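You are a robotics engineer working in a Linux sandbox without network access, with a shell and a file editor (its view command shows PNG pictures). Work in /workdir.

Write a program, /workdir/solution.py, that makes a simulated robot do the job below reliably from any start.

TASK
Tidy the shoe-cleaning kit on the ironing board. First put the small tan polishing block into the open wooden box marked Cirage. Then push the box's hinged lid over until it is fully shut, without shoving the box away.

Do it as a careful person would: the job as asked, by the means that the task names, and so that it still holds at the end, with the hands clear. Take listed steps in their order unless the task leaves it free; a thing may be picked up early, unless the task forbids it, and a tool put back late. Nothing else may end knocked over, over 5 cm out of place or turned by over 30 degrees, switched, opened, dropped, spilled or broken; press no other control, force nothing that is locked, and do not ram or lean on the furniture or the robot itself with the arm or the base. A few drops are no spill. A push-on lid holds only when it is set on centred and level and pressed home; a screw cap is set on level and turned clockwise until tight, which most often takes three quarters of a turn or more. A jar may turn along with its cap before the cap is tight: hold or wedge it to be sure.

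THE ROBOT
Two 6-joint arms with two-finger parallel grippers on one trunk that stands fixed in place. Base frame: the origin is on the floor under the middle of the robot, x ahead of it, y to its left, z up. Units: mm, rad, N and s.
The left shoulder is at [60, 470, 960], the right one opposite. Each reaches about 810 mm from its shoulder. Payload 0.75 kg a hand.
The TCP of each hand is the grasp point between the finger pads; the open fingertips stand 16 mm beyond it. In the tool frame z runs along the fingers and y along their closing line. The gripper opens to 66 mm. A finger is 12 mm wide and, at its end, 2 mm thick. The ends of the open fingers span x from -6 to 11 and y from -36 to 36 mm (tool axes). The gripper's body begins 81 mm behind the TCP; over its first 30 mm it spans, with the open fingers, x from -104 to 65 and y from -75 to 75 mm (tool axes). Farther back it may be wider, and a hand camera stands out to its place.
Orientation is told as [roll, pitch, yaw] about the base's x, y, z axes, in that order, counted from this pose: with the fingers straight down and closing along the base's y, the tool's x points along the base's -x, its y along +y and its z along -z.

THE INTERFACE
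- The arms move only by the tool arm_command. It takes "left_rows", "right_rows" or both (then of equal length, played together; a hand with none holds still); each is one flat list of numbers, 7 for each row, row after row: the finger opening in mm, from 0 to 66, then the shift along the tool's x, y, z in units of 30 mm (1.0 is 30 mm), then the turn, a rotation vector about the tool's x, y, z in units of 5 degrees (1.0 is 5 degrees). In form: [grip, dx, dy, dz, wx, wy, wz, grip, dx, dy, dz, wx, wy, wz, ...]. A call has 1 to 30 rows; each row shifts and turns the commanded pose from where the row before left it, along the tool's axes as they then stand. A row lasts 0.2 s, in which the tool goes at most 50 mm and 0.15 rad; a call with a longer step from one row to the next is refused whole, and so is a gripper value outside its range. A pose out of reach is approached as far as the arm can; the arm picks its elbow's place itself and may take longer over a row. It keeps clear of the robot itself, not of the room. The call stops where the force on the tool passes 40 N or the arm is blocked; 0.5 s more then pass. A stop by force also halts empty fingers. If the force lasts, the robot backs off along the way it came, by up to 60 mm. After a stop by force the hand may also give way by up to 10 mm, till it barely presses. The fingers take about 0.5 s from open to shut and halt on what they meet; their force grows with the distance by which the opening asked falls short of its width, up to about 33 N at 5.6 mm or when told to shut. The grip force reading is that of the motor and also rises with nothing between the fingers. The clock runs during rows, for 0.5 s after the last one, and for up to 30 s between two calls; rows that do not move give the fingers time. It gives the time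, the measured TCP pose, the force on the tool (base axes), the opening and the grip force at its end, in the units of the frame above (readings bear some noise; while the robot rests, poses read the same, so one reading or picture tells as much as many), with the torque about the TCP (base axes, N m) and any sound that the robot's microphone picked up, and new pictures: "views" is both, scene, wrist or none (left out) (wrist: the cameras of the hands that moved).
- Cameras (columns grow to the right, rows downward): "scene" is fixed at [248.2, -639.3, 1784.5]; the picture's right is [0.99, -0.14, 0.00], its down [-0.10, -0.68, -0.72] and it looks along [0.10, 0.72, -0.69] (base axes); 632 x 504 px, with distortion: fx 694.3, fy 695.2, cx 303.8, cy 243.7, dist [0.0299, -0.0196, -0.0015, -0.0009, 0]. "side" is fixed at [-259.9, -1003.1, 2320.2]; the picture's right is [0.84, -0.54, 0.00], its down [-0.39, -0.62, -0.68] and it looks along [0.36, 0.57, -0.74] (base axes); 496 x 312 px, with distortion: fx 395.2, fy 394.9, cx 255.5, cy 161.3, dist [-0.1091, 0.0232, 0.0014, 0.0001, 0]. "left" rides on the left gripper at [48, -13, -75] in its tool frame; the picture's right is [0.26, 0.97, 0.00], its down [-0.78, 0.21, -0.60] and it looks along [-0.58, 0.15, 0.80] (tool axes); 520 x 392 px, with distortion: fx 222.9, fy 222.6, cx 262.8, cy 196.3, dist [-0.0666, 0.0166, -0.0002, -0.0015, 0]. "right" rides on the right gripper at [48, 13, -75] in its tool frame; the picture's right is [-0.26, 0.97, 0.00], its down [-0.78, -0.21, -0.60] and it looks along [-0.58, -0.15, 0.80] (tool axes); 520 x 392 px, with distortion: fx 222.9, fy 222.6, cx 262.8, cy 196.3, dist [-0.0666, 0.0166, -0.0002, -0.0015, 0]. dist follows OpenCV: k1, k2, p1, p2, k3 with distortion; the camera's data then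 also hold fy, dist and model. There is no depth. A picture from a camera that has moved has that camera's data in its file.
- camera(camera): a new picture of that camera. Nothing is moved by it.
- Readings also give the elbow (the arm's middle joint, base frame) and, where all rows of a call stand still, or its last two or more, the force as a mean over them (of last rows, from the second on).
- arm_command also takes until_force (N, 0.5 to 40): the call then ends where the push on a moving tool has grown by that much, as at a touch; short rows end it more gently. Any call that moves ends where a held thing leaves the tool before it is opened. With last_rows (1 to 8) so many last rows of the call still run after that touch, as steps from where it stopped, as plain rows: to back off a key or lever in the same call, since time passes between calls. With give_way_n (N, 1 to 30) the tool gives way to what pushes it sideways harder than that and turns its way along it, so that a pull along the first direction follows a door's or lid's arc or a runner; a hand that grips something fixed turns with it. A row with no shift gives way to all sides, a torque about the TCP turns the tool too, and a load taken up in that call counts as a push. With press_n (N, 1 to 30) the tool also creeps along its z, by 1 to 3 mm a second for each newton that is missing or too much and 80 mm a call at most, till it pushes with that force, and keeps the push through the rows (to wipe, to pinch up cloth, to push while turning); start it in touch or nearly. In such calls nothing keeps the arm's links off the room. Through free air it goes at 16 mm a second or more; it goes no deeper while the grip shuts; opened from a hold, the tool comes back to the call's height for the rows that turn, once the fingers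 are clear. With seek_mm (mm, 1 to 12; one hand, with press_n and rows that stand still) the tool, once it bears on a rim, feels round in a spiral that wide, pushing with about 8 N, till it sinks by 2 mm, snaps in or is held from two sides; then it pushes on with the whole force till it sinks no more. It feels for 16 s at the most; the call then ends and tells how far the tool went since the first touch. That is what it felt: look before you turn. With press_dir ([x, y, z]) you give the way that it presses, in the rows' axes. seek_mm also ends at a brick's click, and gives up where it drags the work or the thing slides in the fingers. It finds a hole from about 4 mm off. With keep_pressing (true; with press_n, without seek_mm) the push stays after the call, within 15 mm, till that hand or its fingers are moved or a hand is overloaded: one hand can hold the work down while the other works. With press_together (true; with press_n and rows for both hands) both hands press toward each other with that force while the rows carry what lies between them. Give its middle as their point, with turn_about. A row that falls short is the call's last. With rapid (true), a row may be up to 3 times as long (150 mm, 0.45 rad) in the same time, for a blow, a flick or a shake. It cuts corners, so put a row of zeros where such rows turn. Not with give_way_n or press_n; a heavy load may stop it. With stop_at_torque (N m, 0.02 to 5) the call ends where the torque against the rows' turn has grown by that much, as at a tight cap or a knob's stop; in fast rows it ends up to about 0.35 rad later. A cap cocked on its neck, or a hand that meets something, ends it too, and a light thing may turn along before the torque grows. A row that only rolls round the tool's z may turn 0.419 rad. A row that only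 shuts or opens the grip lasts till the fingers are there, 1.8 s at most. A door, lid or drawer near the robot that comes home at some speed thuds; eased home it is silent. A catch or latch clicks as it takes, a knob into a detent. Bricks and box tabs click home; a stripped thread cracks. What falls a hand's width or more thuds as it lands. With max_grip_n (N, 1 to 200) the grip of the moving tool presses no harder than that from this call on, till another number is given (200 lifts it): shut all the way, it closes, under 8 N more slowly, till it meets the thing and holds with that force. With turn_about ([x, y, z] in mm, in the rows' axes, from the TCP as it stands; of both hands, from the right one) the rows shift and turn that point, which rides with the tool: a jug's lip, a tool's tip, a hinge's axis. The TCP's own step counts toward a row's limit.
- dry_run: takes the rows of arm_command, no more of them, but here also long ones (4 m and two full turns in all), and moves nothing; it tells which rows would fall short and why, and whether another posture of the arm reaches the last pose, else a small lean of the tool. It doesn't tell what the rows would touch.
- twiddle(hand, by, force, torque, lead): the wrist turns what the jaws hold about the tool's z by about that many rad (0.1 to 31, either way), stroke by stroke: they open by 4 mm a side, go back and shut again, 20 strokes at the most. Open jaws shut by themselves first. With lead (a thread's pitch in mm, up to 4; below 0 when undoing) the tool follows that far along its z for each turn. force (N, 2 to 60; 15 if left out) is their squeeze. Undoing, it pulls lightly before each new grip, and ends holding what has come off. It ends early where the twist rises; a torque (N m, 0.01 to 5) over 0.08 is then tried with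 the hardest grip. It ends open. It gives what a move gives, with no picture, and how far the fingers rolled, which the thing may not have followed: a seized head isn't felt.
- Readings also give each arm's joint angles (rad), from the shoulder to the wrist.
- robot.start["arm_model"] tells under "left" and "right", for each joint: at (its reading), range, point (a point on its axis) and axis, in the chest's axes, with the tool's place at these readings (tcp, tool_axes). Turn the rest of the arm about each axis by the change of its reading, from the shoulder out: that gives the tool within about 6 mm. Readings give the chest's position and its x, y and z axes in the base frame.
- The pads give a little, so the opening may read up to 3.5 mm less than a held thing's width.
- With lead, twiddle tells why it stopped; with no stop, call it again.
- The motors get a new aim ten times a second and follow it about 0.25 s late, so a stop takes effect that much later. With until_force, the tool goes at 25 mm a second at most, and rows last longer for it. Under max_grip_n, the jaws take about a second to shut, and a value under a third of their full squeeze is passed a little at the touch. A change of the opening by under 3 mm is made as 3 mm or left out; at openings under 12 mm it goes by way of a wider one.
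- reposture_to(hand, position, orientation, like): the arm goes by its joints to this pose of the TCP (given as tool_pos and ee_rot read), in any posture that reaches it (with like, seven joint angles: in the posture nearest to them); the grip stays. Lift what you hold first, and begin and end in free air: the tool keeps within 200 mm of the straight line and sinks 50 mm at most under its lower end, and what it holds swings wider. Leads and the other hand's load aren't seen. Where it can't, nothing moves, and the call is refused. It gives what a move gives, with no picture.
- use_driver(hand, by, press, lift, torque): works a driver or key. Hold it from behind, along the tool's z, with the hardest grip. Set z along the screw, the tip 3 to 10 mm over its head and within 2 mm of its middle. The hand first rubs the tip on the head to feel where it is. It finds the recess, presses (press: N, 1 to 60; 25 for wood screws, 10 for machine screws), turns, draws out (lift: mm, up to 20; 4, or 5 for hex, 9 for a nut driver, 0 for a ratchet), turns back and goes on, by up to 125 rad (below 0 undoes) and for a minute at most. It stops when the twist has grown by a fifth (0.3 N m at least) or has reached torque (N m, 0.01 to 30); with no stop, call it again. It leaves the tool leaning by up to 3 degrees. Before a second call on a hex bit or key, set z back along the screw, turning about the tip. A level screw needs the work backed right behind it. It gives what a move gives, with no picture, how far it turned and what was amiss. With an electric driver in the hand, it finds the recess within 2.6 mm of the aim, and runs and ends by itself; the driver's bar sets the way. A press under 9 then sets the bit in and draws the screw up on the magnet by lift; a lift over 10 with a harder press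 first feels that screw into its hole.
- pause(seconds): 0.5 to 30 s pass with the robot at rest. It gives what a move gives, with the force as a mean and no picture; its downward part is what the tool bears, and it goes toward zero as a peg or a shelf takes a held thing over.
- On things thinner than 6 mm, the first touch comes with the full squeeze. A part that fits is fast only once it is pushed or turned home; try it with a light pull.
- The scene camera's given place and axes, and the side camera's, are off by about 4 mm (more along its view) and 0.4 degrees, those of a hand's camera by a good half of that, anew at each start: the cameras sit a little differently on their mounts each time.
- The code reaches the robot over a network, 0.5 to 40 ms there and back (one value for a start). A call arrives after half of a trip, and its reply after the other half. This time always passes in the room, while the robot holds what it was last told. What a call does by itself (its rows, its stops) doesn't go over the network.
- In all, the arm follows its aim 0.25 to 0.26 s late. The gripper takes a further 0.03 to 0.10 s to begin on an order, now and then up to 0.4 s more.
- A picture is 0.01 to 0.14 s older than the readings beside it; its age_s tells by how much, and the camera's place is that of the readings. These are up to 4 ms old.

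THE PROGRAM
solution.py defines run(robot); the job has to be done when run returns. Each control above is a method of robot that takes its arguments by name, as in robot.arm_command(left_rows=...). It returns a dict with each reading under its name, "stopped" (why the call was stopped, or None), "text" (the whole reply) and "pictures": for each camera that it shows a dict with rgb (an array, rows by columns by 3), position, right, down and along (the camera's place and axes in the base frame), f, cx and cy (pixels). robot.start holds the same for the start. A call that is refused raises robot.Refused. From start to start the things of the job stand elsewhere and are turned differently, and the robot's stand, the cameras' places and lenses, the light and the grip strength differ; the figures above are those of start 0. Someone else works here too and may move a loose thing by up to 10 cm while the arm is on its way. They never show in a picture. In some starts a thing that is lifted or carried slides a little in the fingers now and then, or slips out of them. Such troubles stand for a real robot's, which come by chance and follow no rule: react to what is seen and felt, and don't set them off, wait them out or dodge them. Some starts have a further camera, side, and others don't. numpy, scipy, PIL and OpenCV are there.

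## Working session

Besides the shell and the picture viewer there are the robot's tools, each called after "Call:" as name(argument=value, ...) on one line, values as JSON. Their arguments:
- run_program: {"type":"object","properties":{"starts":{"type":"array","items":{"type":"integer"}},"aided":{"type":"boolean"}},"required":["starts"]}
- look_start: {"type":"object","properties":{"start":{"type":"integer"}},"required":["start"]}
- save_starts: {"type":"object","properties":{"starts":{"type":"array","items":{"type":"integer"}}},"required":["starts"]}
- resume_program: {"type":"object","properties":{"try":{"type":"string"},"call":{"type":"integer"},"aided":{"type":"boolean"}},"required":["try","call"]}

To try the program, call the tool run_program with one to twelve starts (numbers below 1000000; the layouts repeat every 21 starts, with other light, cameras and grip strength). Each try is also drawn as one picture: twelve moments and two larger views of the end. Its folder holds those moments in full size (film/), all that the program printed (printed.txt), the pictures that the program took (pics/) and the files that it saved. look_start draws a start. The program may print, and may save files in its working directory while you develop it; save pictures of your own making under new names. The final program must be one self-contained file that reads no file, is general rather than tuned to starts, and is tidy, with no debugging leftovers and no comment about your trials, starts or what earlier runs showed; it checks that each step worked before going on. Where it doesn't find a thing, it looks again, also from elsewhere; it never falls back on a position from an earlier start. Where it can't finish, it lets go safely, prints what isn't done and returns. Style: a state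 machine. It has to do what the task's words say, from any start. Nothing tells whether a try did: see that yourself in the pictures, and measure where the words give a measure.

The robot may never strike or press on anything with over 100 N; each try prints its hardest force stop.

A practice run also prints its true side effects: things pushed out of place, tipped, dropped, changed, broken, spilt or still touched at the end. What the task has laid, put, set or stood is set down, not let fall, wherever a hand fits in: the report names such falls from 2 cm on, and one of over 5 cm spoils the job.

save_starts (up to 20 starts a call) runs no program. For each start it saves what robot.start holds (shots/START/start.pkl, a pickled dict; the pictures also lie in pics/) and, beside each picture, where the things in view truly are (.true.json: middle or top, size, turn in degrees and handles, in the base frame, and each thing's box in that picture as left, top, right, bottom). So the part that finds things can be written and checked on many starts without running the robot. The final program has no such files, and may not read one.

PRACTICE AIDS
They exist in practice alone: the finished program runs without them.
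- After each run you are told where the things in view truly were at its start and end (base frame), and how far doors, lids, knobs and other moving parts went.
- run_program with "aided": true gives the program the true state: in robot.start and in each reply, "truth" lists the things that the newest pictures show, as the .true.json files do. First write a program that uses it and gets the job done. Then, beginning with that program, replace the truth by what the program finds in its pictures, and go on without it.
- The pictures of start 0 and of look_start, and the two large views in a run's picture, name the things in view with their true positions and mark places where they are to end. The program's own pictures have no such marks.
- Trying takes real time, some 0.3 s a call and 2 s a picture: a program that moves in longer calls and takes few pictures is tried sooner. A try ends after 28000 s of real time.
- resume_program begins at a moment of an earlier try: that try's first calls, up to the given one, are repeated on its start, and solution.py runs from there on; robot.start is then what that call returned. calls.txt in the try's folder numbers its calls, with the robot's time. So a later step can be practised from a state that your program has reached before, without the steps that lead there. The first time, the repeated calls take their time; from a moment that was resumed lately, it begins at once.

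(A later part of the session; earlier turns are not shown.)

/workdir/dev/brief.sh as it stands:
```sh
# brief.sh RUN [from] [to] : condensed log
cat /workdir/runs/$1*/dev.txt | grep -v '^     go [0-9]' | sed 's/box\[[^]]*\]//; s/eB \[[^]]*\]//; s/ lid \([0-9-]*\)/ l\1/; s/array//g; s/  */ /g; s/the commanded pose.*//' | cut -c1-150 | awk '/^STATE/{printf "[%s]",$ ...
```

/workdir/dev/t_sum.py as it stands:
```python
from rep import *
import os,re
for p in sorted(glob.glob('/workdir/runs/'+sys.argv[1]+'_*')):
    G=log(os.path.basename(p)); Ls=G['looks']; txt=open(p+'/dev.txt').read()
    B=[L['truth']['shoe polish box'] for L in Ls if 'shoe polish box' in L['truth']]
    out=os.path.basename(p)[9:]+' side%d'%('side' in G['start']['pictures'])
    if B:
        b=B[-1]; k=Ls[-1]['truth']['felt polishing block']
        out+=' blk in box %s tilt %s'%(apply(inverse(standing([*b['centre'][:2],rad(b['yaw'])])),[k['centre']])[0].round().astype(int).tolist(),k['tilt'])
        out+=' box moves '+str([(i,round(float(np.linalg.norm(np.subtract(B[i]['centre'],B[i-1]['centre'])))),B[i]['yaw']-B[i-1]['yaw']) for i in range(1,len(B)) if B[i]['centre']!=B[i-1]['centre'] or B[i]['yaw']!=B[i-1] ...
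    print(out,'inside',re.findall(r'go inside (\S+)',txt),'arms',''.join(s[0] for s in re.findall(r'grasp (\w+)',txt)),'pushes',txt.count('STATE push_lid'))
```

Call:
run_program(starts=[609,630,651,629,650,622,643,623,619,640], aided=true)

```text
start 609: the program ran to its end; ended at 162 s after 92 calls; force stops 0; side effects: none; picture: runs/024_start609/film.png
truly, at the start (base frame, mm): felt polishing block middle [331.0, -55.0, 895.0], turned -67.0 degrees; shoe polish box middle [501.0, -27.0, 929.0], turned 41.0 degrees; shoe polish box lid middle [451.0, 31.0, 1039.0], turned to 100.3 degrees (shut 0.0, open 105.0); napkin middle [448.0, -560.0, 881.0], its own corners [[340.0, -466.0, 880.0], [340.0, -471.0, 881.0], [346.0, -470.0, 882.0], [350.0, -467.0, 883.0]], 26% lying open; lids drawer middle [588.0, -390.0, 1316.0], slid to 0.0 (shut 0.0, open 133.0); radish drawer middle [588.0, -570.0, 1316.0], slid to 0.0 (shut 0.0, open 133.0); creased napkin middle [452.0, -295.0, 880.0], its own corners [[333.0, -168.0, 880.0], [322.0, -394.0, 883.0], [553.0, -408.0, 880.0], [565.0, -185.0, 881.0]], 100% lying open; ironing board middle [447.0, -399.0, 439.0], turned -90.0 degrees; pegs drawer middle [588.0, -210.0, 1316.0], slid to 0.0 (shut 0.0, open 133.0); bay drawer middle [588.0, -390.0, 1466.0], slid to 0.0 (shut 0.0, open 133.0); leek drawer middle [588.0, -750.0, 1316.0], slid to 0.0 (shut 0.0, open 133.0)
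truly, at the end (base frame, mm): felt polishing block middle [534.0, 0.0, 901.0], turned 119.0 degrees; shoe polish box middle [501.0, -27.0, 929.0], turned 41.0 degrees; shoe polish box lid middle [502.0, -28.0, 983.0], turned to -0.0 degrees (shut 0.0, open 105.0); string drawer middle [588.0, -30.0, 1316.0], slid to 0.0 (shut 0.0, open 133.0); creased napkin middle [452.0, -295.0, 880.0], its own corners [[333.0, -168.0, 880.0], [322.0, -394.0, 883.0], [553.0, -408.0, 880.0], [565.0, -185.0, 881.0]], 100% lying open; pegs drawer middle [588.0, -210.0, 1316.0], slid to 0.0 (shut 0.0, open 133.0); corks drawer middle [588.0, 150.0, 1316.0], slid to 0.0 (shut 0.0, open 133.0); soap drawer middle [588.0, -30.0, 1466.0], slid to 0.0 (shut 0.0, open 133.0)
truly, parts that move: shoe polish box lid turns from 0 (shut) to 105 (open) degrees: 100.3 at the start, -0 to 100.5 on the way, -0 at the end; lids drawer slides from 0 (shut) to 133 (open) mm: 0 at the start, 0 to 0 on the way, 0 at the end; radish drawer slides from 0 (shut) to 133 (open) mm: 0 at the start, 0 to 0 on the way, 0 at the end; pegs drawer slides from 0 (shut) to 133 (open) mm: 0 at the start, 0 to 0 on the way, 0 at the end; bay drawer slides from 0 (shut) to 133 (open) mm: 0 at the start, 0 to 0 on the way, 0 at the end; leek drawer slides from 0 (shut) to 133 (open) mm: 0 at the start, 0 to 0 on the way, 0 at the end; string drawer slides from 0 (shut) to 133 (open) mm: 0 at the start, 0 to 0 on the way, 0 at the end; moulds drawer slides from 0 (shut) to 133 (open) mm: 0 at the start, 0 to 0 on the way, 0 at the end
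   !! call 85 heard thud
The block is in the box and the lid is shut.
cpu 98 s, sim 161 s, looks 31

start 630: the program ran to its end; ended at 200 s after 147 calls; force stops 0; side effects: none; picture: runs/024_start630/film.png
truly, at the start (base frame, mm): felt polishing block middle [331.0, -55.0, 895.0], turned -67.0 degrees; shoe polish box middle [501.0, -27.0, 929.0], turned 41.0 degrees; shoe polish box lid middle [451.0, 31.0, 1039.0], turned to 100.3 degrees (shut 0.0, open 105.0); napkin middle [448.0, -560.0, 881.0], its own corners [[340.0, -466.0, 880.0], [340.0, -471.0, 881.0], [346.0, -470.0, 882.0], [350.0, -467.0, 883.0]], 26% lying open; lids drawer middle [588.0, -390.0, 1316.0], slid to 0.0 (shut 0.0, open 133.0); creased napkin middle [452.0, -295.0, 880.0], its own corners [[333.0, -168.0, 880.0], [322.0, -394.0, 883.0], [553.0, -408.0, 880.0], [565.0, -185.0, 881.0]], 100% lying open; ironing board middle [447.0, -399.0, 439.0], turned -90.0 degrees; pegs drawer middle [588.0, -210.0, 1316.0], slid to 0.0 (shut 0.0, open 133.0); bay drawer middle [588.0, -390.0, 1466.0], slid to 0.0 (shut 0.0, open 133.0)
truly, at the end (base frame, mm): felt polishing block middle [531.0, 2.0, 901.0], turned 113.0 degrees; shoe polish box middle [501.0, -27.0, 929.0], turned 41.0 degrees; shoe polish box lid middle [501.0, -28.0, 983.0], turned to -0.0 degrees (shut 0.0, open 105.0); string drawer middle [588.0, -30.0, 1316.0], slid to 0.0 (shut 0.0, open 133.0); creased napkin middle [452.0, -295.0, 880.0], its own corners [[333.0, -168.0, 880.0], [322.0, -394.0, 883.0], [553.0, -408.0, 880.0], [565.0, -185.0, 881.0]], 100% lying open; pegs drawer middle [588.0, -210.0, 1316.0], slid to 0.0 (shut 0.0, open 133.0); corks drawer middle [588.0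, 150.0, 1316.0], slid to 0.0 (shut 0.0, open 133.0); soap drawer middle [588.0, -30.0, 1466.0], slid to 0.0 (shut 0.0, open 133.0)
truly, parts that move: shoe polish box lid turns from 0 (shut) to 105 (open) degrees: 100.3 at the start, -0 to 101.2 on the way, -0 at the end; lids drawer slides from 0 (shut) to 133 (open) mm: 0 at the start, 0 to 0 on the way, 0 at the end; pegs drawer slides from 0 (shut) to 133 (open) mm: 0 at the start, 0 to 0 on the way, 0 at the end; bay drawer slides from 0 (shut) to 133 (open) mm: 0 at the start, 0 to 0 on the way, 0 at the end; string drawer slides from 0 (shut) to 133 (open) mm: 0 at the start, 0 to 0 on the way, 0 at the end; back kitchen light switch turns from -22 (shut) to 22 (open) degrees: 22 at the start, 22 to 22 on the way, 22 at the end; moulds drawer slides from 0 (shut) to 133 (open) mm: 0 at the start, 0 to 0 on the way, 0 at the end; corks drawer slides from 0 (shut) to 133 (open) mm: 0 at the start, 0 to 0 on the way, 0 at the end
carry_block: the block is sliding out of the fingers
   !! call 140 heard thud
The block is in the box and the lid is shut.
cpu 102 s, sim 200 s, looks 49

start 651: the program ran to its end; ended at 171 s after 97 calls; force stops 0; side effects: none; picture: runs/024_start651/film.png
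truly, at the start (base frame, mm): felt polishing block middle [331.0, -55.0, 895.0], turned -67.0 degrees; shoe polish box middle [501.0, -27.0, 929.0], turned 41.0 degrees; shoe polish box lid middle [451.0, 31.0, 1039.0], turned to 100.3 degrees (shut 0.0, open 105.0); pegs drawer middle [588.0, -210.0, 1316.0], slid to 0.0 (shut 0.0, open 133.0); string drawer middle [588.0, -30.0, 1316.0], slid to 0.0 (shut 0.0, open 133.0); lids drawer middle [588.0, -390.0, 1316.0], slid to 0.0 (shut 0.0, open 133.0); creased napkin middle [452.0, -295.0, 880.0], its own corners [[333.0, -168.0, 880.0], [322.0, -394.0, 883.0], [552.0, -409.0, 880.0], [565.0, -185.0, 881.0]], 100% lying open; moulds drawer middle [588.0, -210.0, 1466.0], slid to 0.0 (shut 0.0, open 133.0); back kitchen light switch middle [701.0, 460.0, 1193.0], turned to 22.0 degrees (shut -22.0, open 22.0); soap drawer middle [588.0, -30.0, 1466.0], slid to 0.0 (shut 0.0, open 133.0)
truly, at the end (base frame, mm): felt polishing block middle [542.0, 3.0, 901.0], turned 118.0 degrees; shoe polish box middle [502.0, -26.0, 929.0], turned 41.0 degrees; shoe polish box lid middle [503.0, -27.0, 983.0], turned to -0.0 degrees (shut 0.0, open 105.0); string drawer middle [588.0, -30.0, 1316.0], slid to 0.0 (shut 0.0, open 133.0); creased napkin middle [452.0, -295.0, 880.0], its own corners [[333.0, -168.0, 880.0], [322.0, -394.0, 883.0], [552.0, -409.0, 880.0], [565.0, -185.0, 881.0]], 100% lying open; pegs drawer middle [588.0, -210.0, 1316.0], slid to 0.0 (shut 0.0, open 133.0); corks drawer middle [588.0, 150.0, 1316.0], slid to 0.0 (shut 0.0, open 133.0); back kitchen light switch middle [701.0, 460.0, 1193.0], turned to 22.0 degrees (shut -22.0, open 22.0); soap drawer middle [588.0, -30.0, 1466.0], slid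 to 0.0 (shut 0.0, open 133.0)
truly, parts that move: shoe polish box lid turns from 0 (shut) to 105 (open) degrees: 100.3 at the start, -0 to 105 on the way, -0 at the end; pegs drawer slides from 0 (shut) to 133 (open) mm: 0 at the start, 0 to 0 on the way, 0 at the end; string drawer slides from 0 (shut) to 133 (open) mm: 0 at the start, 0 to 0 on the way, 0 at the end; lids drawer slides from 0 (shut) to 133 (open) mm: 0 at the start, 0 to 0 on the way, 0 at the end; moulds drawer slides from 0 (shut) to 133 (open) mm: 0 at the start, 0 to 0 on the way, 0 at the end; back kitchen light switch turns from -22 (shut) to 22 (open) degrees: 22 at the start, 22 to 22 on the way, 22 at the end; soap drawer slides from 0 (shut) to 133 (open) mm: 0 at the start, 0 to 0 on the way, 0 at the end; corks drawer slides from 0 (shut) to 133 (open) mm: 0 at the start, 0 to 0 on the way, 0 at the end
   !! call 90 heard thud
The block is in the box and the lid is shut.
cpu 105 s, sim 171 s, looks 32

start 629: the program ran to its end; ended at 660 s after 299 calls; force stops 0; side effects: none; picture: runs/024_start629/film.png
truly, at the start (base frame, mm): felt polishing block middle [307.0, 27.0, 895.0], turned 108.0 degrees; shoe polish box middle [475.0, -17.0, 929.0], turned 117.0 degrees; shoe polish box lid middle [407.0, -52.0, 1039.0], turned to 100.3 degrees (shut 0.0, open 105.0); napkin middle [448.0, -560.0, 881.0], its own corners [[340.0, -466.0, 880.0], [340.0, -471.0, 881.0], [346.0, -470.0, 882.0], [350.0, -467.0, 883.0]], 26% lying open; lids drawer middle [588.0, -390.0, 1316.0], slid to 0.0 (shut 0.0, open 133.0); radish drawer middle [588.0, -570.0, 1316.0], slid to 0.0 (shut 0.0, open 133.0); creased napkin middle [452.0, -295.0, 880.0], its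 own corners [[333.0, -168.0, 880.0], [322.0, -394.0, 883.0], [553.0, -408.0, 880.0], [565.0, -185.0, 881.0]], 100% lying open; ironing board middle [447.0, -399.0, 439.0], turned -90.0 degrees; back kitchen light switch middle [700.0, 460.0, 1193.0], turned to 22.0 degrees (shut -22.0, open 22.0); pegs drawer middle [588.0, -210.0, 1316.0], slid to 0.0 (shut 0.0, open 133.0); bay drawer middle [588.0, -390.0, 1466.0], slid to 0.0 (shut 0.0, open 133.0); leek drawer middle [588.0, -750.0, 1316.0], slid to 0.0 (shut 0.0, open 133.0); spice jar middle [594.0, -390.0, 1466.0], turned -90.0 degrees; thyme drawer middle [588.0, -570.0, 1466.0], slid to 0.0 (shut 0.0, open 133.0)
truly, at the end (base frame, mm): felt polishing block middle [343.0, -40.0, 895.0], turned 105.0 degrees; shoe polish box middle [540.0, -6.0, 929.0], turned 109.0 degrees; shoe polish box lid middle [463.0, -33.0, 1037.0], turned to 105.0 degrees (shut 0.0, open 105.0); napkin middle [448.0, -560.0, 881.0], its own corners [[340.0, -466.0, 880.0], [340.0, -471.0, 881.0], [346.0, -470.0, 882.0], [350.0, -467.0, 883.0]], 26% lying open; lids drawer middle [588.0, -390.0, 1316.0], slid to 0.0 (shut 0.0, open 133.0); radish drawer middle [588.0, -570.0, 1316.0], slid to 0.0 (shut 0.0, open 133.0); creased napkin middle [452.0, -295.0, 880.0], its own corners [[333.0, -168.0, 880.0], [322.0, -394.0, 883.0], [553.0, -408.0, 880.0], [565.0, -185.0, 881.0]], 100% lying open; ironing board middle [447.0, -399.0, 439.0], turned -90.0 degrees; back kitchen light switch middle [700.0, 460.0, 1193.0], turned to 22.0 degrees (shut -22.0, open 22.0); pegs drawer middle [588.0, -210.0, 1316.0], slid to 0.0 (shut 0.0, open 133.0); bay drawer middle [588.0, -390.0, 1466.0], slid to 0.0 (shut 0.0, open 133.0); spice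 jar middle [594.0, -390.0, 1466.0], turned -90.0 degrees; leek drawer middle [588.0, -750.0, 1316.0], slid to 0.0 (shut 0.0, open 133.0); thyme drawer middle [588.0, -570.0, 1466.0], slid to 0.0 (shut 0.0, open 133.0)
truly, parts that move: shoe polish box lid turns from 0 (shut) to 105 (open) degrees: 100.3 at the start, 100.3 to 105 on the way, 105 at the end; lids drawer slides from 0 (shut) to 133 (open) mm: 0 at the start, 0 to 0 on the way, 0 at the end; radish drawer slides from 0 (shut) to 133 (open) mm: 0 at the start, 0 to 0 on the way, 0 at the end; back kitchen light switch turns from -22 (shut) to 22 (open) degrees: 22 at the start, 22 to 22 on the way, 22 at the end; pegs drawer slides from 0 (shut) to 133 (open) mm: 0 at the start, 0 to 0 on the way, 0 at the end; bay drawer slides from 0 (shut) to 133 (open) mm: 0 at the start, 0 to 0 on the way, 0 at the end; leek drawer slides from 0 (shut) to 133 (open) mm: 0 at the start, 0 to 0 on the way, 0 at the end; thyme drawer slides from 0 (shut) to 133 (open) mm: 0 at the start, 0 to 0 on the way, 0 at the end
reach_block: the box is not where it was
Not done: putting the block into the box, and shutting the lid.
cpu 454 s, sim 660 s, looks 97

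start 650: the program ran to its end; ended at 434 s after 232 calls; force stops 6, the hardest at 40 N; side effects: none; picture: runs/024_start650/film.png
truly, at the start (base frame, mm): felt polishing block middle [307.0, 27.0, 895.0], turned 108.0 degrees; shoe polish box middle [475.0, -17.0, 929.0], turned 117.0 degrees; shoe polish box lid middle [407.0, -52.0, 1039.0], turned to 100.3 degrees (shut 0.0, open 105.0); napkin middle [448.0, -560.0, 881.0], its own corners [[340.0, -466.0, 880.0], [340.0, -471.0, 881.0], [346.0, -470.0, 882.0], [350.0, -467.0, 883.0]], 26% lying open; lids drawer middle [588.0, -390.0, 1316.0], slid to 0.0 (shut 0.0, open 133.0); radish drawer middle [588.0, -570.0, 1316.0], slid to 0.0 (shut 0.0, open 133.0); creased napkin middle [452.0, -295.0, 880.0], its own corners [[333.0, -168.0, 880.0], [322.0, -394.0, 883.0], [553.0, -408.0, 880.0], [565.0, -185.0, 881.0]], 100% lying open; ironing board middle [447.0, -399.0, 439.0], turned -90.0 degrees; back kitchen light switch middle [700.0, 460.0, 1193.0], turned to 22.0 degrees (shut -22.0, open 22.0); pegs drawer middle [588.0, -210.0, 1316.0], slid to 0.0 (shut 0.0, open 133.0); bay drawer middle [588.0, -390.0, 1466.0], slid to 0.0 (shut 0.0, open 133.0); leek drawer middle [588.0, -750.0, 1316.0], slid to 0.0 (shut 0.0, open 133.0); thyme drawer middle [588.0, -570.0, 1466.0], slid to 0.0 (shut 0.0, open 133.0)
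truly, at the end (base frame, mm): felt polishing block middle [478.0, -9.0, 901.0], turned 177.0 degrees; shoe polish box middle [475.0, -17.0, 929.0], turned 117.0 degrees; shoe polish box lid middle [476.0, -17.0, 983.0], turned to -0.0 degrees (shut 0.0, open 105.0); string drawer middle [588.0, -30.0, 1316.0], slid to 0.0 (shut 0.0, open 133.0); creased napkin middle [452.0, -295.0, 880.0], its own corners [[333.0, -168.0, 880.0], [322.0, -394.0, 883.0], [553.0, -408.0, 880.0], [565.0, -185.0, 881.0]], 100% lying open; corks drawer middle [588.0, 150.0, 1316.0], slid to 0.0 (shut 0.0, open 133.0); back kitchen light switch middle [700.0, 460.0, 1193.0], turned to 22.0 degrees (shut -22.0, open 22.0); pegs drawer middle [588.0, -210.0, 1316.0], slid to 0.0 (shut 0.0, open 133.0)
truly, parts that move: shoe polish box lid turns from 0 (shut) to 105 (open) degrees: 100.3 at the start, -0 to 101.2 on the way, -0 at the end; lids drawer slides from 0 (shut) to 133 (open) mm: 0 at the start, 0 to 0 on the way, 0 at the end; radish drawer slides from 0 (shut) to 133 (open) mm: 0 at the start, 0 to 0 on the way, 0 at the end; back kitchen light switch turns from -22 (shut) to 22 (open) degrees: 22 at the start, 22 to 22 on the way, 22 at the end; pegs drawer slides from 0 (shut) to 133 (open) mm: 0 at the start, 0 to 0 on the way, 0 at the end; bay drawer slides from 0 (shut) to 133 (open) mm: 0 at the start, 0 to 0 on the way, 0 at the end; leek drawer slides from 0 (shut) to 133 (open) mm: 0 at the start, 0 to 0 on the way, 0 at the end; thyme drawer slides from 0 (shut) to 133 (open) mm: 0 at the start, 0 to 0 on the way, 0 at the end
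take_block: the arm stopped: stopped in row 8 (left hand): the held thing left the tool; the commanded pose is
reach_block: the block is not where it was
lower_block: the arm stopped: stopped in row 4 (right hand): the force on the tool passed its limit at 40 N (t
carry_block: the arm stopped: stopped in row 6 (right hand): the force on the tool passed its limit at 40 N (t
carry_block: the arm stopped: stopped in row 7 (right hand): the force on the tool passed its limit at 40 N (t
carry_block: the arm stopped: stopped in row 11 (right hand): the force on the tool passed its limit at 40 N (
carry_block: the arm stopped: stopped in row 4 (right hand): the force on the tool passed its limit at 40 N (t
release_block: the arm stopped: stopped in row 10 (right hand): the force on the tool passed its limit at 40 N
take_block: the block is not where it was
   !! call 225 heard thud
The block is in the box and the lid is shut.
cpu 273 s, sim 434 s, looks 77

start 622: the program ran to its end; ended at 153 s after 88 calls; force stops 0; side effects: none; picture: runs/024_start622/film.png
truly, at the start (base frame, mm): felt polishing block middle [436.0, -114.0, 895.0], turned 138.0 degrees; shoe polish box middle [479.0, 14.0, 929.0], turned 6.0 degrees; shoe polish box lid middle [471.0, 90.0, 1039.0], turned to 100.3 degrees (shut 0.0, open 105.0); napkin middle [448.0, -560.0, 881.0], its own corners [[340.0, -466.0, 880.0], [340.0, -471.0, 881.0], [346.0, -470.0, 882.0], [350.0, -467.0, 883.0]], 26% lying open; lids drawer middle [588.0, -390.0, 1316.0], slid to 0.0 (shut 0.0, open 133.0); radish drawer middle [588.0, -570.0, 1316.0], slid to 0.0 (shut 0.0, open 133.0); creased napkin middle [452.0, -295.0, 880.0], its own corners [[333.0, -168.0, 880.0], [322.0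, -394.0, 883.0], [553.0, -408.0, 880.0], [565.0, -185.0, 881.0]], 100% lying open; ironing board middle [447.0, -399.0, 439.0], turned -90.0 degrees; pegs drawer middle [588.0, -210.0, 1316.0], slid to 0.0 (shut 0.0, open 133.0); bay drawer middle [588.0, -390.0, 1466.0], slid to 0.0 (shut 0.0, open 133.0)
truly, at the end (base frame, mm): felt polishing block middle [523.0, 24.0, 901.0], turned 82.0 degrees; shoe polish box middle [479.0, 14.0, 929.0], turned 6.0 degrees; shoe polish box lid middle [479.0, 13.0, 983.0], turned to -0.0 degrees (shut 0.0, open 105.0); creased napkin middle [452.0, -295.0, 880.0], its own corners [[333.0, -168.0, 880.0], [322.0, -394.0, 883.0], [553.0, -408.0, 880.0], [565.0, -185.0, 881.0]], 100% lying open; string drawer middle [588.0, -30.0, 1316.0], slid to 0.0 (shut 0.0, open 133.0); corks drawer middle [588.0, 150.0, 1316.0], slid to 0.0 (shut 0.0, open 133.0); pegs drawer middle [588.0, -210.0, 1316.0], slid to 0.0 (shut 0.0, open 133.0)
truly, parts that move: shoe polish box lid turns from 0 (shut) to 105 (open) degrees: 100.3 at the start, -0 to 100.4 on the way, -0 at the end; lids drawer slides from 0 (shut) to 133 (open) mm: 0 at the start, 0 to 0 on the way, 0 at the end; radish drawer slides from 0 (shut) to 133 (open) mm: 0 at the start, 0 to 0 on the way, 0 at the end; pegs drawer slides from 0 (shut) to 133 (open) mm: 0 at the start, 0 to 0 on the way, 0 at the end; bay drawer slides from 0 (shut) to 133 (open) mm: 0 at the start, 0 to 0 on the way, 0 at the end; string drawer slides from 0 (shut) to 133 (open) mm: 0 at the start, 0 to 0 on the way, 0 at the end; corks drawer slides from 0 (shut) to 133 (open) mm: 0 at the start, 0 to 0 on the way, 0 at the end; soap drawer slides from 0 (shut) to 133 (open) mm: 0 at the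 start, 0 to 0 on the way, 0 at the end
   !! call 81 heard thud
The block is in the box and the lid is shut.
cpu 90 s, sim 152 s, looks 29

start 643: the program ran to its end; ended at 142 s after 84 calls; force stops 0; side effects: none; picture: runs/024_start643/film.png
truly, at the start (base frame, mm): felt polishing block middle [436.0, -114.0, 895.0], turned 138.0 degrees; shoe polish box middle [479.0, 14.0, 929.0], turned 6.0 degrees; shoe polish box lid middle [471.0, 90.0, 1039.0], turned to 100.3 degrees (shut 0.0, open 105.0); napkin middle [448.0, -560.0, 881.0], its own corners [[340.0, -466.0, 880.0], [340.0, -471.0, 881.0], [346.0, -470.0, 882.0], [350.0, -467.0, 883.0]], 26% lying open; lids drawer middle [588.0, -390.0, 1316.0], slid to 0.0 (shut 0.0, open 133.0); radish drawer middle [588.0, -570.0, 1316.0], slid to 0.0 (shut 0.0, open 133.0); creased napkin middle [452.0, -295.0, 880.0], its own corners [[333.0, -168.0, 880.0], [322.0, -394.0, 883.0], [553.0, -408.0, 880.0], [565.0, -185.0, 881.0]], 100% lying open; ironing board middle [447.0, -399.0, 439.0], turned -90.0 degrees; pegs drawer middle [588.0, -210.0, 1316.0], slid to 0.0 (shut 0.0, open 133.0); bay drawer middle [588.0, -390.0, 1466.0], slid to 0.0 (shut 0.0, open 133.0); leek drawer middle [588.0, -750.0, 1316.0], slid to 0.0 (shut 0.0, open 133.0)
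truly, at the end (base frame, mm): felt polishing block middle [525.0, 26.0, 901.0], turned 85.0 degrees; shoe polish box middle [479.0, 14.0, 929.0], turned 6.0 degrees; shoe polish box lid middle [479.0, 13.0, 983.0], turned to -0.0 degrees (shut 0.0, open 105.0); creased napkin middle [452.0, -295.0, 880.0], its own corners [[333.0, -168.0, 880.0], [322.0, -394.0, 883.0], [553.0, -408.0, 880.0], [565.0, -185.0, 881.0]], 100% lying open; string drawer middle [588.0, -30.0, 1316.0], slid to 0.0 (shut 0.0, open 133.0); corks drawer middle [588.0, 150.0, 1316.0], slid to 0.0 (shut 0.0, open 133.0)
truly, parts that move: shoe polish box lid turns from 0 (shut) to 105 (open) degrees: 100.3 at the start, -0 to 100.5 on the way, -0 at the end; lids drawer slides from 0 (shut) to 133 (open) mm: 0 at the start, 0 to 0 on the way, 0 at the end; radish drawer slides from 0 (shut) to 133 (open) mm: 0 at the start, 0 to 0 on the way, 0 at the end; pegs drawer slides from 0 (shut) to 133 (open) mm: 0 at the start, 0 to 0 on the way, 0 at the end; bay drawer slides from 0 (shut) to 133 (open) mm: 0 at the start, 0 to 0 on the way, 0 at the end; leek drawer slides from 0 (shut) to 133 (open) mm: 0 at the start, 0 to 0 on the way, 0 at the end; string drawer slides from 0 (shut) to 133 (open) mm: 0 at the start, 0 to 0 on the way, 0 at the end; corks drawer slides from 0 (shut) to 133 (open) mm: 0 at the start, 0 to 0 on the way, 0 at the end
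   !! call 77 heard thud
The block is in the box and the lid is shut.
cpu 84 s, sim 141 s, looks 28

start 623: the program ran to its end; ended at 181 s after 111 calls; force stops 0; side effects: none; picture: runs/024_start623/film.png
truly, at the start (base frame, mm): felt polishing block middle [347.0, -27.0, 895.0], turned 34.0 degrees; shoe polish box middle [492.0, -12.0, 929.0], turned -88.0 degrees; shoe polish box lid middle [568.0, -9.0, 1039.0], turned to 100.3 degrees (shut 0.0, open 105.0); napkin middle [448.0, -560.0, 881.0], its own corners [[340.0, -466.0, 880.0], [340.0, -471.0, 881.0], [346.0, -470.0, 882.0], [350.0, -467.0, 883.0]], 26% lying open; lids drawer middle [588.0, -390.0, 1316.0], slid to 0.0 (shut 0.0, open 133.0); radish drawer middle [588.0, -570.0, 1316.0], slid to 0.0 (shut 0.0, open 133.0); creased napkin middle [452.0, -295.0, 880.0], its own corners [[333.0, -168.0, 880.0], [322.0, -394.0, 883.0], [553.0, -408.0, 880.0], [565.0, -185.0, 881.0]], 100% lying open; ironing board middle [447.0, -399.0, 439.0], turned -90.0 degrees; pegs drawer middle [588.0, -210.0, 1316.0], slid to 0.0 (shut 0.0, open 133.0); leek drawer middle [588.0, -750.0, 1316.0], slid to 0.0 (shut 0.0, open 133.0); bay drawer middle [588.0, -390.0, 1466.0], slid to 0.0 (shut 0.0, open 133.0)
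truly, at the end (base frame, mm): felt polishing block middle [498.0, 36.0, 901.0], turned 19.0 degrees; shoe polish box middle [492.0, -12.0, 929.0], turned -88.0 degrees; shoe polish box lid middle [491.0, -12.0, 983.0], turned to -0.0 degrees (shut 0.0, open 105.0); creased napkin middle [452.0, -295.0, 880.0], its own corners [[333.0, -168.0, 880.0], [322.0, -394.0, 883.0], [553.0, -408.0, 880.0], [565.0, -185.0, 881.0]], 100% lying open; ironing board middle [447.0, -399.0, 439.0], turned -90.0 degrees; pegs drawer middle [588.0, -210.0, 1316.0], slid to 0.0 (shut 0.0, open 133.0); lids drawer middle [588.0, -390.0, 1316.0], slid to 0.0 (shut 0.0, open 133.0); string drawer middle [588.0, -30.0, 1316.0], slid to 0.0 (shut 0.0, open 133.0); napkin middle [448.0, -560.0, 881.0], its own corners [[340.0, -466.0, 880.0], [340.0, -471.0, 881.0], [346.0, -470.0, 882.0], [350.0, -467.0, 883.0]], 26% lying open; moulds drawer middle [588.0, -210.0, 1466.0], slid to 0.0 (shut 0.0, open 133.0)
truly, parts that move: shoe polish box lid turns from 0 (shut) to 105 (open) degrees: 100.3 at the start, -0 to 100.4 on the way, -0 at the end; lids drawer slides from 0 (shut) to 133 (open) mm: 0 at the start, 0 to 0 on the way, 0 at the end; radish drawer slides from 0 (shut) to 133 (open) mm: 0 at the start, 0 to 0 on the way, 0 at the end; pegs drawer slides from 0 (shut) to 133 (open) mm: 0 at the start, 0 to 0 on the way, 0 at the end; leek drawer slides from 0 (shut) to 133 (open) mm: 0 at the start, 0 to 0 on the way, 0 at the end; bay drawer slides from 0 (shut) to 133 (open) mm: 0 at the start, 0 to 0 on the way, 0 at the end; moulds drawer slides from 0 (shut) to 133 (open) mm: 0 at the start, 0 to 0 on the way, 0 at the end; back kitchen light switch turns from -22 (shut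) to 22 (open) degrees: 22 at the start, 22 to 22 on the way, 22 at the end
reach_block: the block is not where it was
   !! call 101 heard thud
The block is in the box and the lid is shut.
cpu 108 s, sim 181 s, looks 38

start 619: the program ran to its end; ended at 139 s after 98 calls; force stops 0; side effects: none; picture: runs/024_start619/film.png
truly, at the start (base frame, mm): felt polishing block middle [437.0, -8.0, 895.0], turned 136.0 degrees; shoe polish box middle [537.0, 187.0, 929.0], turned -69.0 degrees; shoe polish box lid middle [609.0, 214.0, 1039.0], turned to 100.3 degrees (shut 0.0, open 105.0); corks drawer middle [416.0, 345.0, 1316.0], slid to 0.0 (shut 0.0, open 133.0); string drawer middle [543.0, 218.0, 1316.0], slid to 0.0 (shut 0.0, open 133.0); nuts drawer middle [416.0, 345.0, 1466.0], slid to 0.0 (shut 0.0, open 133.0); soap drawer middle [543.0, 218.0, 1466.0], slid to 0.0 (shut 0.0, open 133.0); pegs drawer middle [670.0, 91.0, 1316.0], slid to 0.0 (shut 0.0, open 133.0); sewing box middle [518.0, 291.0, 1600.0], turned -43.0 degrees
truly, at the end (base frame, mm): felt polishing block middle [547.0, 189.0, 901.0], turned 18.0 degrees; shoe polish box middle [537.0, 187.0, 929.0], turned -69.0 degrees; shoe polish box lid middle [537.0, 186.0, 983.0], turned to -0.0 degrees (shut 0.0, open 105.0); corks drawer middle [416.0, 345.0, 1316.0], slid to 0.0 (shut 0.0, open 133.0); string drawer middle [543.0, 218.0, 1316.0], slid to 0.0 (shut 0.0, open 133.0)
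truly, parts that move: shoe polish box lid turns from 0 (shut) to 105 (open) degrees: 100.3 at the start, -0 to 100.4 on the way, -0 at the end; corks drawer slides from 0 (shut) to 133 (open) mm: 0 at the start, 0 to 0 on the way, 0 at the end; string drawer slides from 0 (shut) to 133 (open) mm: 0 at the start, 0 to 0 on the way, 0 at the end; nuts drawer slides from 0 (shut) to 133 (open) mm: 0 at the start, 0 to 0 on the way, 0 at the end; soap drawer slides from 0 (shut) to 133 (open) mm: 0 at the start, 0 to 0 on the way, 0 at the end; pegs drawer slides from 0 (shut) to 133 (open) mm: 0 at the start, 0 to 0 on the way, 0 at the end; lids drawer slides from 0 (shut) to 133 (open) mm: 0 at the start, 0 to 0 on the way, 0 at the end; moulds drawer slides from 0 (shut) to 133 (open) mm: 0 at the start, 0 to 0 on the way, 0 at the end
   !! call 88 heard thud
The block is in the box and the lid is shut.
cpu 76 s, sim 138 s, looks 33

start 640: the program ran to its end; ended at 136 s after 103 calls; force stops 0; side effects: none; picture: runs/024_start640/film.png
truly, at the start (base frame, mm): felt polishing block middle [437.0, -8.0, 895.0], turned 136.0 degrees; shoe polish box middle [537.0, 187.0, 929.0], turned -69.0 degrees; shoe polish box lid middle [609.0, 214.0, 1039.0], turned to 100.3 degrees (shut 0.0, open 105.0); corks drawer middle [416.0, 345.0, 1316.0], slid to 0.0 (shut 0.0, open 133.0); string drawer middle [543.0, 218.0, 1316.0], slid to 0.0 (shut 0.0, open 133.0); nuts drawer middle [416.0, 345.0, 1466.0], slid to 0.0 (shut 0.0, open 133.0); soap drawer middle [543.0, 218.0, 1466.0], slid to 0.0 (shut 0.0, open 133.0); pegs drawer middle [670.0, 91.0, 1316.0], slid to 0.0 (shut 0.0, open 133.0)
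truly, at the end (base frame, mm): felt polishing block middle [545.0, 187.0, 901.0], turned 35.0 degrees; shoe polish box middle [537.0, 187.0, 929.0], turned -69.0 degrees; shoe polish box lid middle [537.0, 186.0, 983.0], turned to -0.0 degrees (shut 0.0, open 105.0); corks drawer middle [416.0, 345.0, 1316.0], slid to 0.0 (shut 0.0, open 133.0); string drawer middle [543.0, 218.0, 1316.0], slid to 0.0 (shut 0.0, open 133.0); nuts drawer middle [416.0, 345.0, 1466.0], slid to 0.0 (shut 0.0, open 133.0); pegs drawer middle [670.0, 91.0, 1316.0], slid to 0.0 (shut 0.0, open 133.0); soap drawer middle [543.0, 218.0, 1466.0], slid to 0.0 (shut 0.0, open 133.0)
truly, parts that move: shoe polish box lid turns from 0 (shut) to 105 (open) degrees: 100.3 at the start, -0 to 100.4 on the way, -0 at the end; corks drawer slides from 0 (shut) to 133 (open) mm: 0 at the start, 0 to 0 on the way, 0 at the end; string drawer slides from 0 (shut) to 133 (open) mm: 0 at the start, 0 to 0 on the way, 0 at the end; nuts drawer slides from 0 (shut) to 133 (open) mm: 0 at the start, 0 to 0 on the way, 0 at the end; soap drawer slides from 0 (shut) to 133 (open) mm: 0 at the start, 0 to 0 on the way, 0 at the end; pegs drawer slides from 0 (shut) to 133 (open) mm: 0 at the start, 0 to 0 on the way, 0 at the end; lids drawer slides from 0 (shut) to 133 (open) mm: 0 at the start, 0 to 0 on the way, 0 at the end; moulds drawer slides from 0 (shut) to 133 (open) mm: 0 at the start, 0 to 0 on the way, 0 at the end
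   !! call 96 heard thud
The block is in the box and the lid is shut.
cpu 67 s, sim 136 s, looks 35
```

```bash
cd /workdir/dev; python t_sum.py 024; bash brief.sh 024_start629 1 48; echo ...; grep -c . ../runs/024_start629/dev.txt; grep "STATE\|^grasp\|^laying" ../runs/024_start629/dev.txt | cut -c1-40 | sed 's/STATE //' | tr '\n' ';' | cut -c1-2500
```

```text
609 side0 blk in box [43, -1, 22] tilt 0 box moves [] inside ['0.99'] arms rrr pushes 1
619 side0 blk in box [2, 10, 22] tilt 0 box moves [] inside ['0.96'] arms lll pushes 1
622 side0 blk in box [45, 5, 22] tilt 0 box moves [] inside ['0.99'] arms rrr pushes 1
623 side0 blk in box [-48, 8, 22] tilt 0 box moves [] inside ['1.00'] arms rrrr pushes 1
629 side0 blk in box [32, 197, 16] tilt 0 box moves [(3, 66, -8.0)] inside [] arms rrrrrrrrrrrrrrrrrrrrrrrrrr pushes 0
630 side0 blk in box [42, 2, 22] tilt 0 box moves [] inside ['0.99'] arms rrrr pushes 1
640 side0 blk in box [3, 7, 22] tilt 0 box moves [] inside ['0.79'] arms lll pushes 1
643 side0 blk in box [47, 7, 22] tilt 0 box moves [] inside ['1.00'] arms rrr pushes 1
650 side0 blk in box [6, -6, 22] tilt 0 box moves [] inside ['0.99'] arms lllrrrr pushes 1
651 side0 blk in box [49, -4, 22] tilt 0 box moves [(18, 1, 0.0)] inside ['1.00'] arms rrr pushes 1
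[find_things] L0 c0 t0 tl 100 eK [-2.7 -0.8 0. ] tilt 0/0
[decide][plan_grasp]grasp right 65 tight 8
[survey] L1 c3 t34 l100 blk[24:26/33:35] tl 100 eK [-1.5 0.6 0. ] tilt 0/0 d 13.4 F 16
 L2 c6 t37 l100 blk[27:29/33:35] tl 100 eK [ 0.1 -0.4 0. ] tilt 0/0 d 6.6 F 23
[decide][plan_grasp]grasp right 71 tight 8
[reach_block] L3 c9 t70 l104 blk[0:0/33:35] tl 105 eK [ 0.7 -1.5 0. ] tilt 0/0 d 2.9 F 28
reach_block: the box is not where it was
[take_stock] L4 c11 t70 l104 blk[0:0/33:35] tl 105 eK [ 0.7 -1.6 0. ] tilt 0/0 d 0.7 F 28
[decide][plan_grasp]grasp right 163 tight 4
[plan_drag]grasp right 10 [-0.4 0.6 0.5 43.2 -1.1]
[drag_block] L5 c15 t106 l105 blk[35:40/33:34] tl 105 eK [ 2. -1.9 0. ] tilt 0/0 d 1.9 F 28
 L6 c18 t110 l105 blk[5:8/33:34] tl 105 eK [ 0.3 -1.5 0. ] tilt 0/0 d 1.1 F 25
 L7 c21 t113 l105 blk[14:17/33:35] tl 105 eK [ 1.1 -1.8 0. ] tilt 0/0 d 1.7 F 22
 L8 c24 t115 l105 blk[59:67/33:35] tl 105 eK [ 0.9 -0.9 0. ] tilt 0/0 d 1.2 F 22
 L9 c27 t117 l105 blk[40:43/40:42] tl 105 eK [-0.3 -2.3 0. ] tilt 0/0 d 1.7 F 19
 L10 c30 t119 l105 blk[24:29/40:42] tl 105 eK [-0.6 -2.6 0. ] tilt 0/0 d 2.1 F 11
 L11 c33 t121 l105 blk[0:0/33:35] tl 105 eK [-0.1 -1.6 0. ] tilt 0/0 d 0.0 F 21
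 L12 c36 t123 l105 blk[14:16/20:22] tl 105 eK [-1.1 -2.5 0. ] tilt 0/0 d 2.9 F 18
 L13 c39 t124 l105 blk[16:19/21:22] tl 105 eK [-0.9 -1.5 0. ] tilt 0/0 d 0.5 F 21
[take_stock] L14 c42 t129 l105 tl 105 d 1.3 F 9
 go seek: stowed False block (([306.2, 24.3, 895. ]), ([0., 0., 1.])) None
[back_off] L15 c45 t132 l105 blk[0:0/33:35] tl 105 eK [ 0. -1.5 0. ] tilt 0/0 d 0.0 F 21
 L16 c48 t135 l105 blk[0:0/33:35] tl 105 eK [-0.5 -1.5 0. ] tilt 0/0 d 0.0 F 10
 L17 c51 t137 l105 blk[68:74/33:35] tl 105 eK [-1.1 -1.1 0. ] tilt 0/0 d 4.3 F 7
[take_stock] L18 c54 t139 l105 blk[69:74/33:35] tl 105 eK [0.6 0.3 0. ] tilt 0/0 d 1.6 F 17
[decide][plan_grasp]grasp right 178 tight 3
[plan_drag]grasp right 9 [-0.4 0.6 0.3 47.1 -1.1]
[drag_block] L19 c58 t171 l105 blk[13:13/33:35] tl 105 eK [ 0.3 -1.7 0. ] tilt 0/0 d 0.7 F 9
 L20 c61 t173 l105 blk[0:0/40:42] tl 105 eK [-0.3 -2.3 0. ] tilt 0/0 d 0.0 F 7
 L21 c64 t175 l105 blk[33:38/22:24] tl 105 eK [ 1. -1.5 0. ] tilt 0/0 d 2.0 F 5
[take_stock] L22 c67 t180 l105 tl 105 d 1.5 F 10
 go seek: stowed False block (([315.5, 7.8, 895. ]), ([0., 0., 1.])) None
[back_off] L23 c70 t183 l105 blk[0:0/40:42] tl 105 eK [ 0.2 -2.7 0. ] tilt 0/0 d 0.0 F 21
 L24 c73 t185 l105 blk[0:0/40:42] tl 105 eK [ 0.1 -2.9 0. ] tilt 0/0 d 0.0 F 8
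 L25 c76 t187 l105 blk[63:68/40:42] tl 105 eK [-0.6 -2.8 0. ] tilt 0/0 d 1.9 F 7
[take_stock] L26 c79 t189 l105 blk[67:73/40:42] tl 105 eK [ 1.6 -1.2 0. ] tilt 0/0 d 1.7 F 7
[decide][plan_grasp]grasp right 179 tight 3
[plan_drag]grasp right 8 [-0.3 0.5 0.2 30.1 -1.2]
[drag_block] L27 c83 t221 l105 blk[6:6/40:42] tl 105 eK [ 0.2 -3.1 0. ] tilt 0/0 d 0.3 F 8
 L28 c86 t223 l106 blk[37:41/29:30] tl 105 eK [ 3.1 -2.4 0. ] tilt 0/0 d 1.6 F 21
[take_stock] L29 c89 t227 l105 tl 105 d 3.2 F 10
 go seek: stowed False block (([319.2, -0.9, 895. ]), ([0., 0., 1.])) None
[back_off] L30 c92 t230 l105 blk[0:0/40:42] tl 105 eK [-0.1 -3.1 0. ] tilt 0/0 d 0.4 F 21
 L31 c95 t232 l105 blk[0:0/40:42] tl 105 eK [-0.1 -3.2 0. ] tilt 0/0 d 0.0 F 8
 L32 c98 t234 l105 blk[59:65/40:42] tl 105 eK [-0.2 -2.8 0. ] tilt 0/0 d 2.3 F 7
[take_stock] L33 c101 t236 l105 blk[66:71/40:42] tl 105 eK [ 1.2 -1. 0. ] tilt 0/0 d 1.6 F 11
[decide][plan_grasp]grasp right 164 tight 3
[plan_drag]grasp right 8 [-0.3 0.5 0.2 30. -1.1]
...
315
find_things;decide;plan_grasp;grasp right 65 tight 8;survey;decide;plan_grasp;grasp right 71 tight 8;reach_block;take_stock;decide;plan_grasp;grasp right 163 tight 4;plan_drag;grasp right 10 [-0.4  0.6  0.5 43.2 -1.1;drag_block;take_stock;back_off;take_stock;decide;plan_grasp;grasp right 178 tight 3;plan_drag;grasp right 9 [-0.4  0.6  0.3 47.1 -1.1];drag_block;take_stock;back_off;take_stock;decide;plan_grasp;grasp right 179 tight 3;plan_drag;grasp right 8 [-0.3  0.5  0.2 30.1 -1.2];drag_block;take_stock;back_off;take_stock;decide;plan_grasp;grasp right 164 tight 3;plan_drag;grasp right 8 [-0.3  0.5  0.2 30.  -1.1];drag_block;take_stock;back_off;take_stock;decide;plan_grasp;grasp right 170 tight 2;plan_drag;grasp right 8 [-0.4  0.5  0.2 30.  -1. ];drag_block;take_stock;back_off;take_stock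;decide;plan_grasp;grasp right 172 tight 2;plan_drag;grasp right 8 [-0.5  0.4  0.1 30.  -0.9];drag_block;take_stock;back_off;take_stock;decide;plan_grasp;grasp right 182 tight 4;plan_drag;grasp right 7 [-0.5  0.4  0.1 30.  -0.8];drag_block;take_stock;back_off;take_stock;decide;plan_grasp;grasp right 173 tight 3;plan_drag;grasp right 8 [ 0.9  0.  -0.4 30.  -3.5];drag_block;take_stock;back_off;take_stock;decide;plan_grasp;grasp right 156 tight 2;plan_drag;grasp right 7 [ 0.6 -0.  -0.4 30.  -0.6];drag_block;take_stock;back_off;take_stock;decide;plan_grasp;grasp right 167 tight 3;plan_drag;grasp right 7 [ 0.9 -0.1 -0.5 30.1 -3.5];drag_block;take_stock;back_off;take_stock;decide;plan_grasp;grasp right 164 tight 2;plan_drag;grasp right 7 [ 0.7 -0.1 -0.5 30.  -3.4];drag_block;take_stock;back_off;take_stock;decide;plan_grasp;grasp right 179 tight 3;plan_drag;grasp right 7 [ 0.4 -0.1 -0.4 30.  -0.5];drag_block;take_stock;back_off;take_stock;decide;give_up;
```

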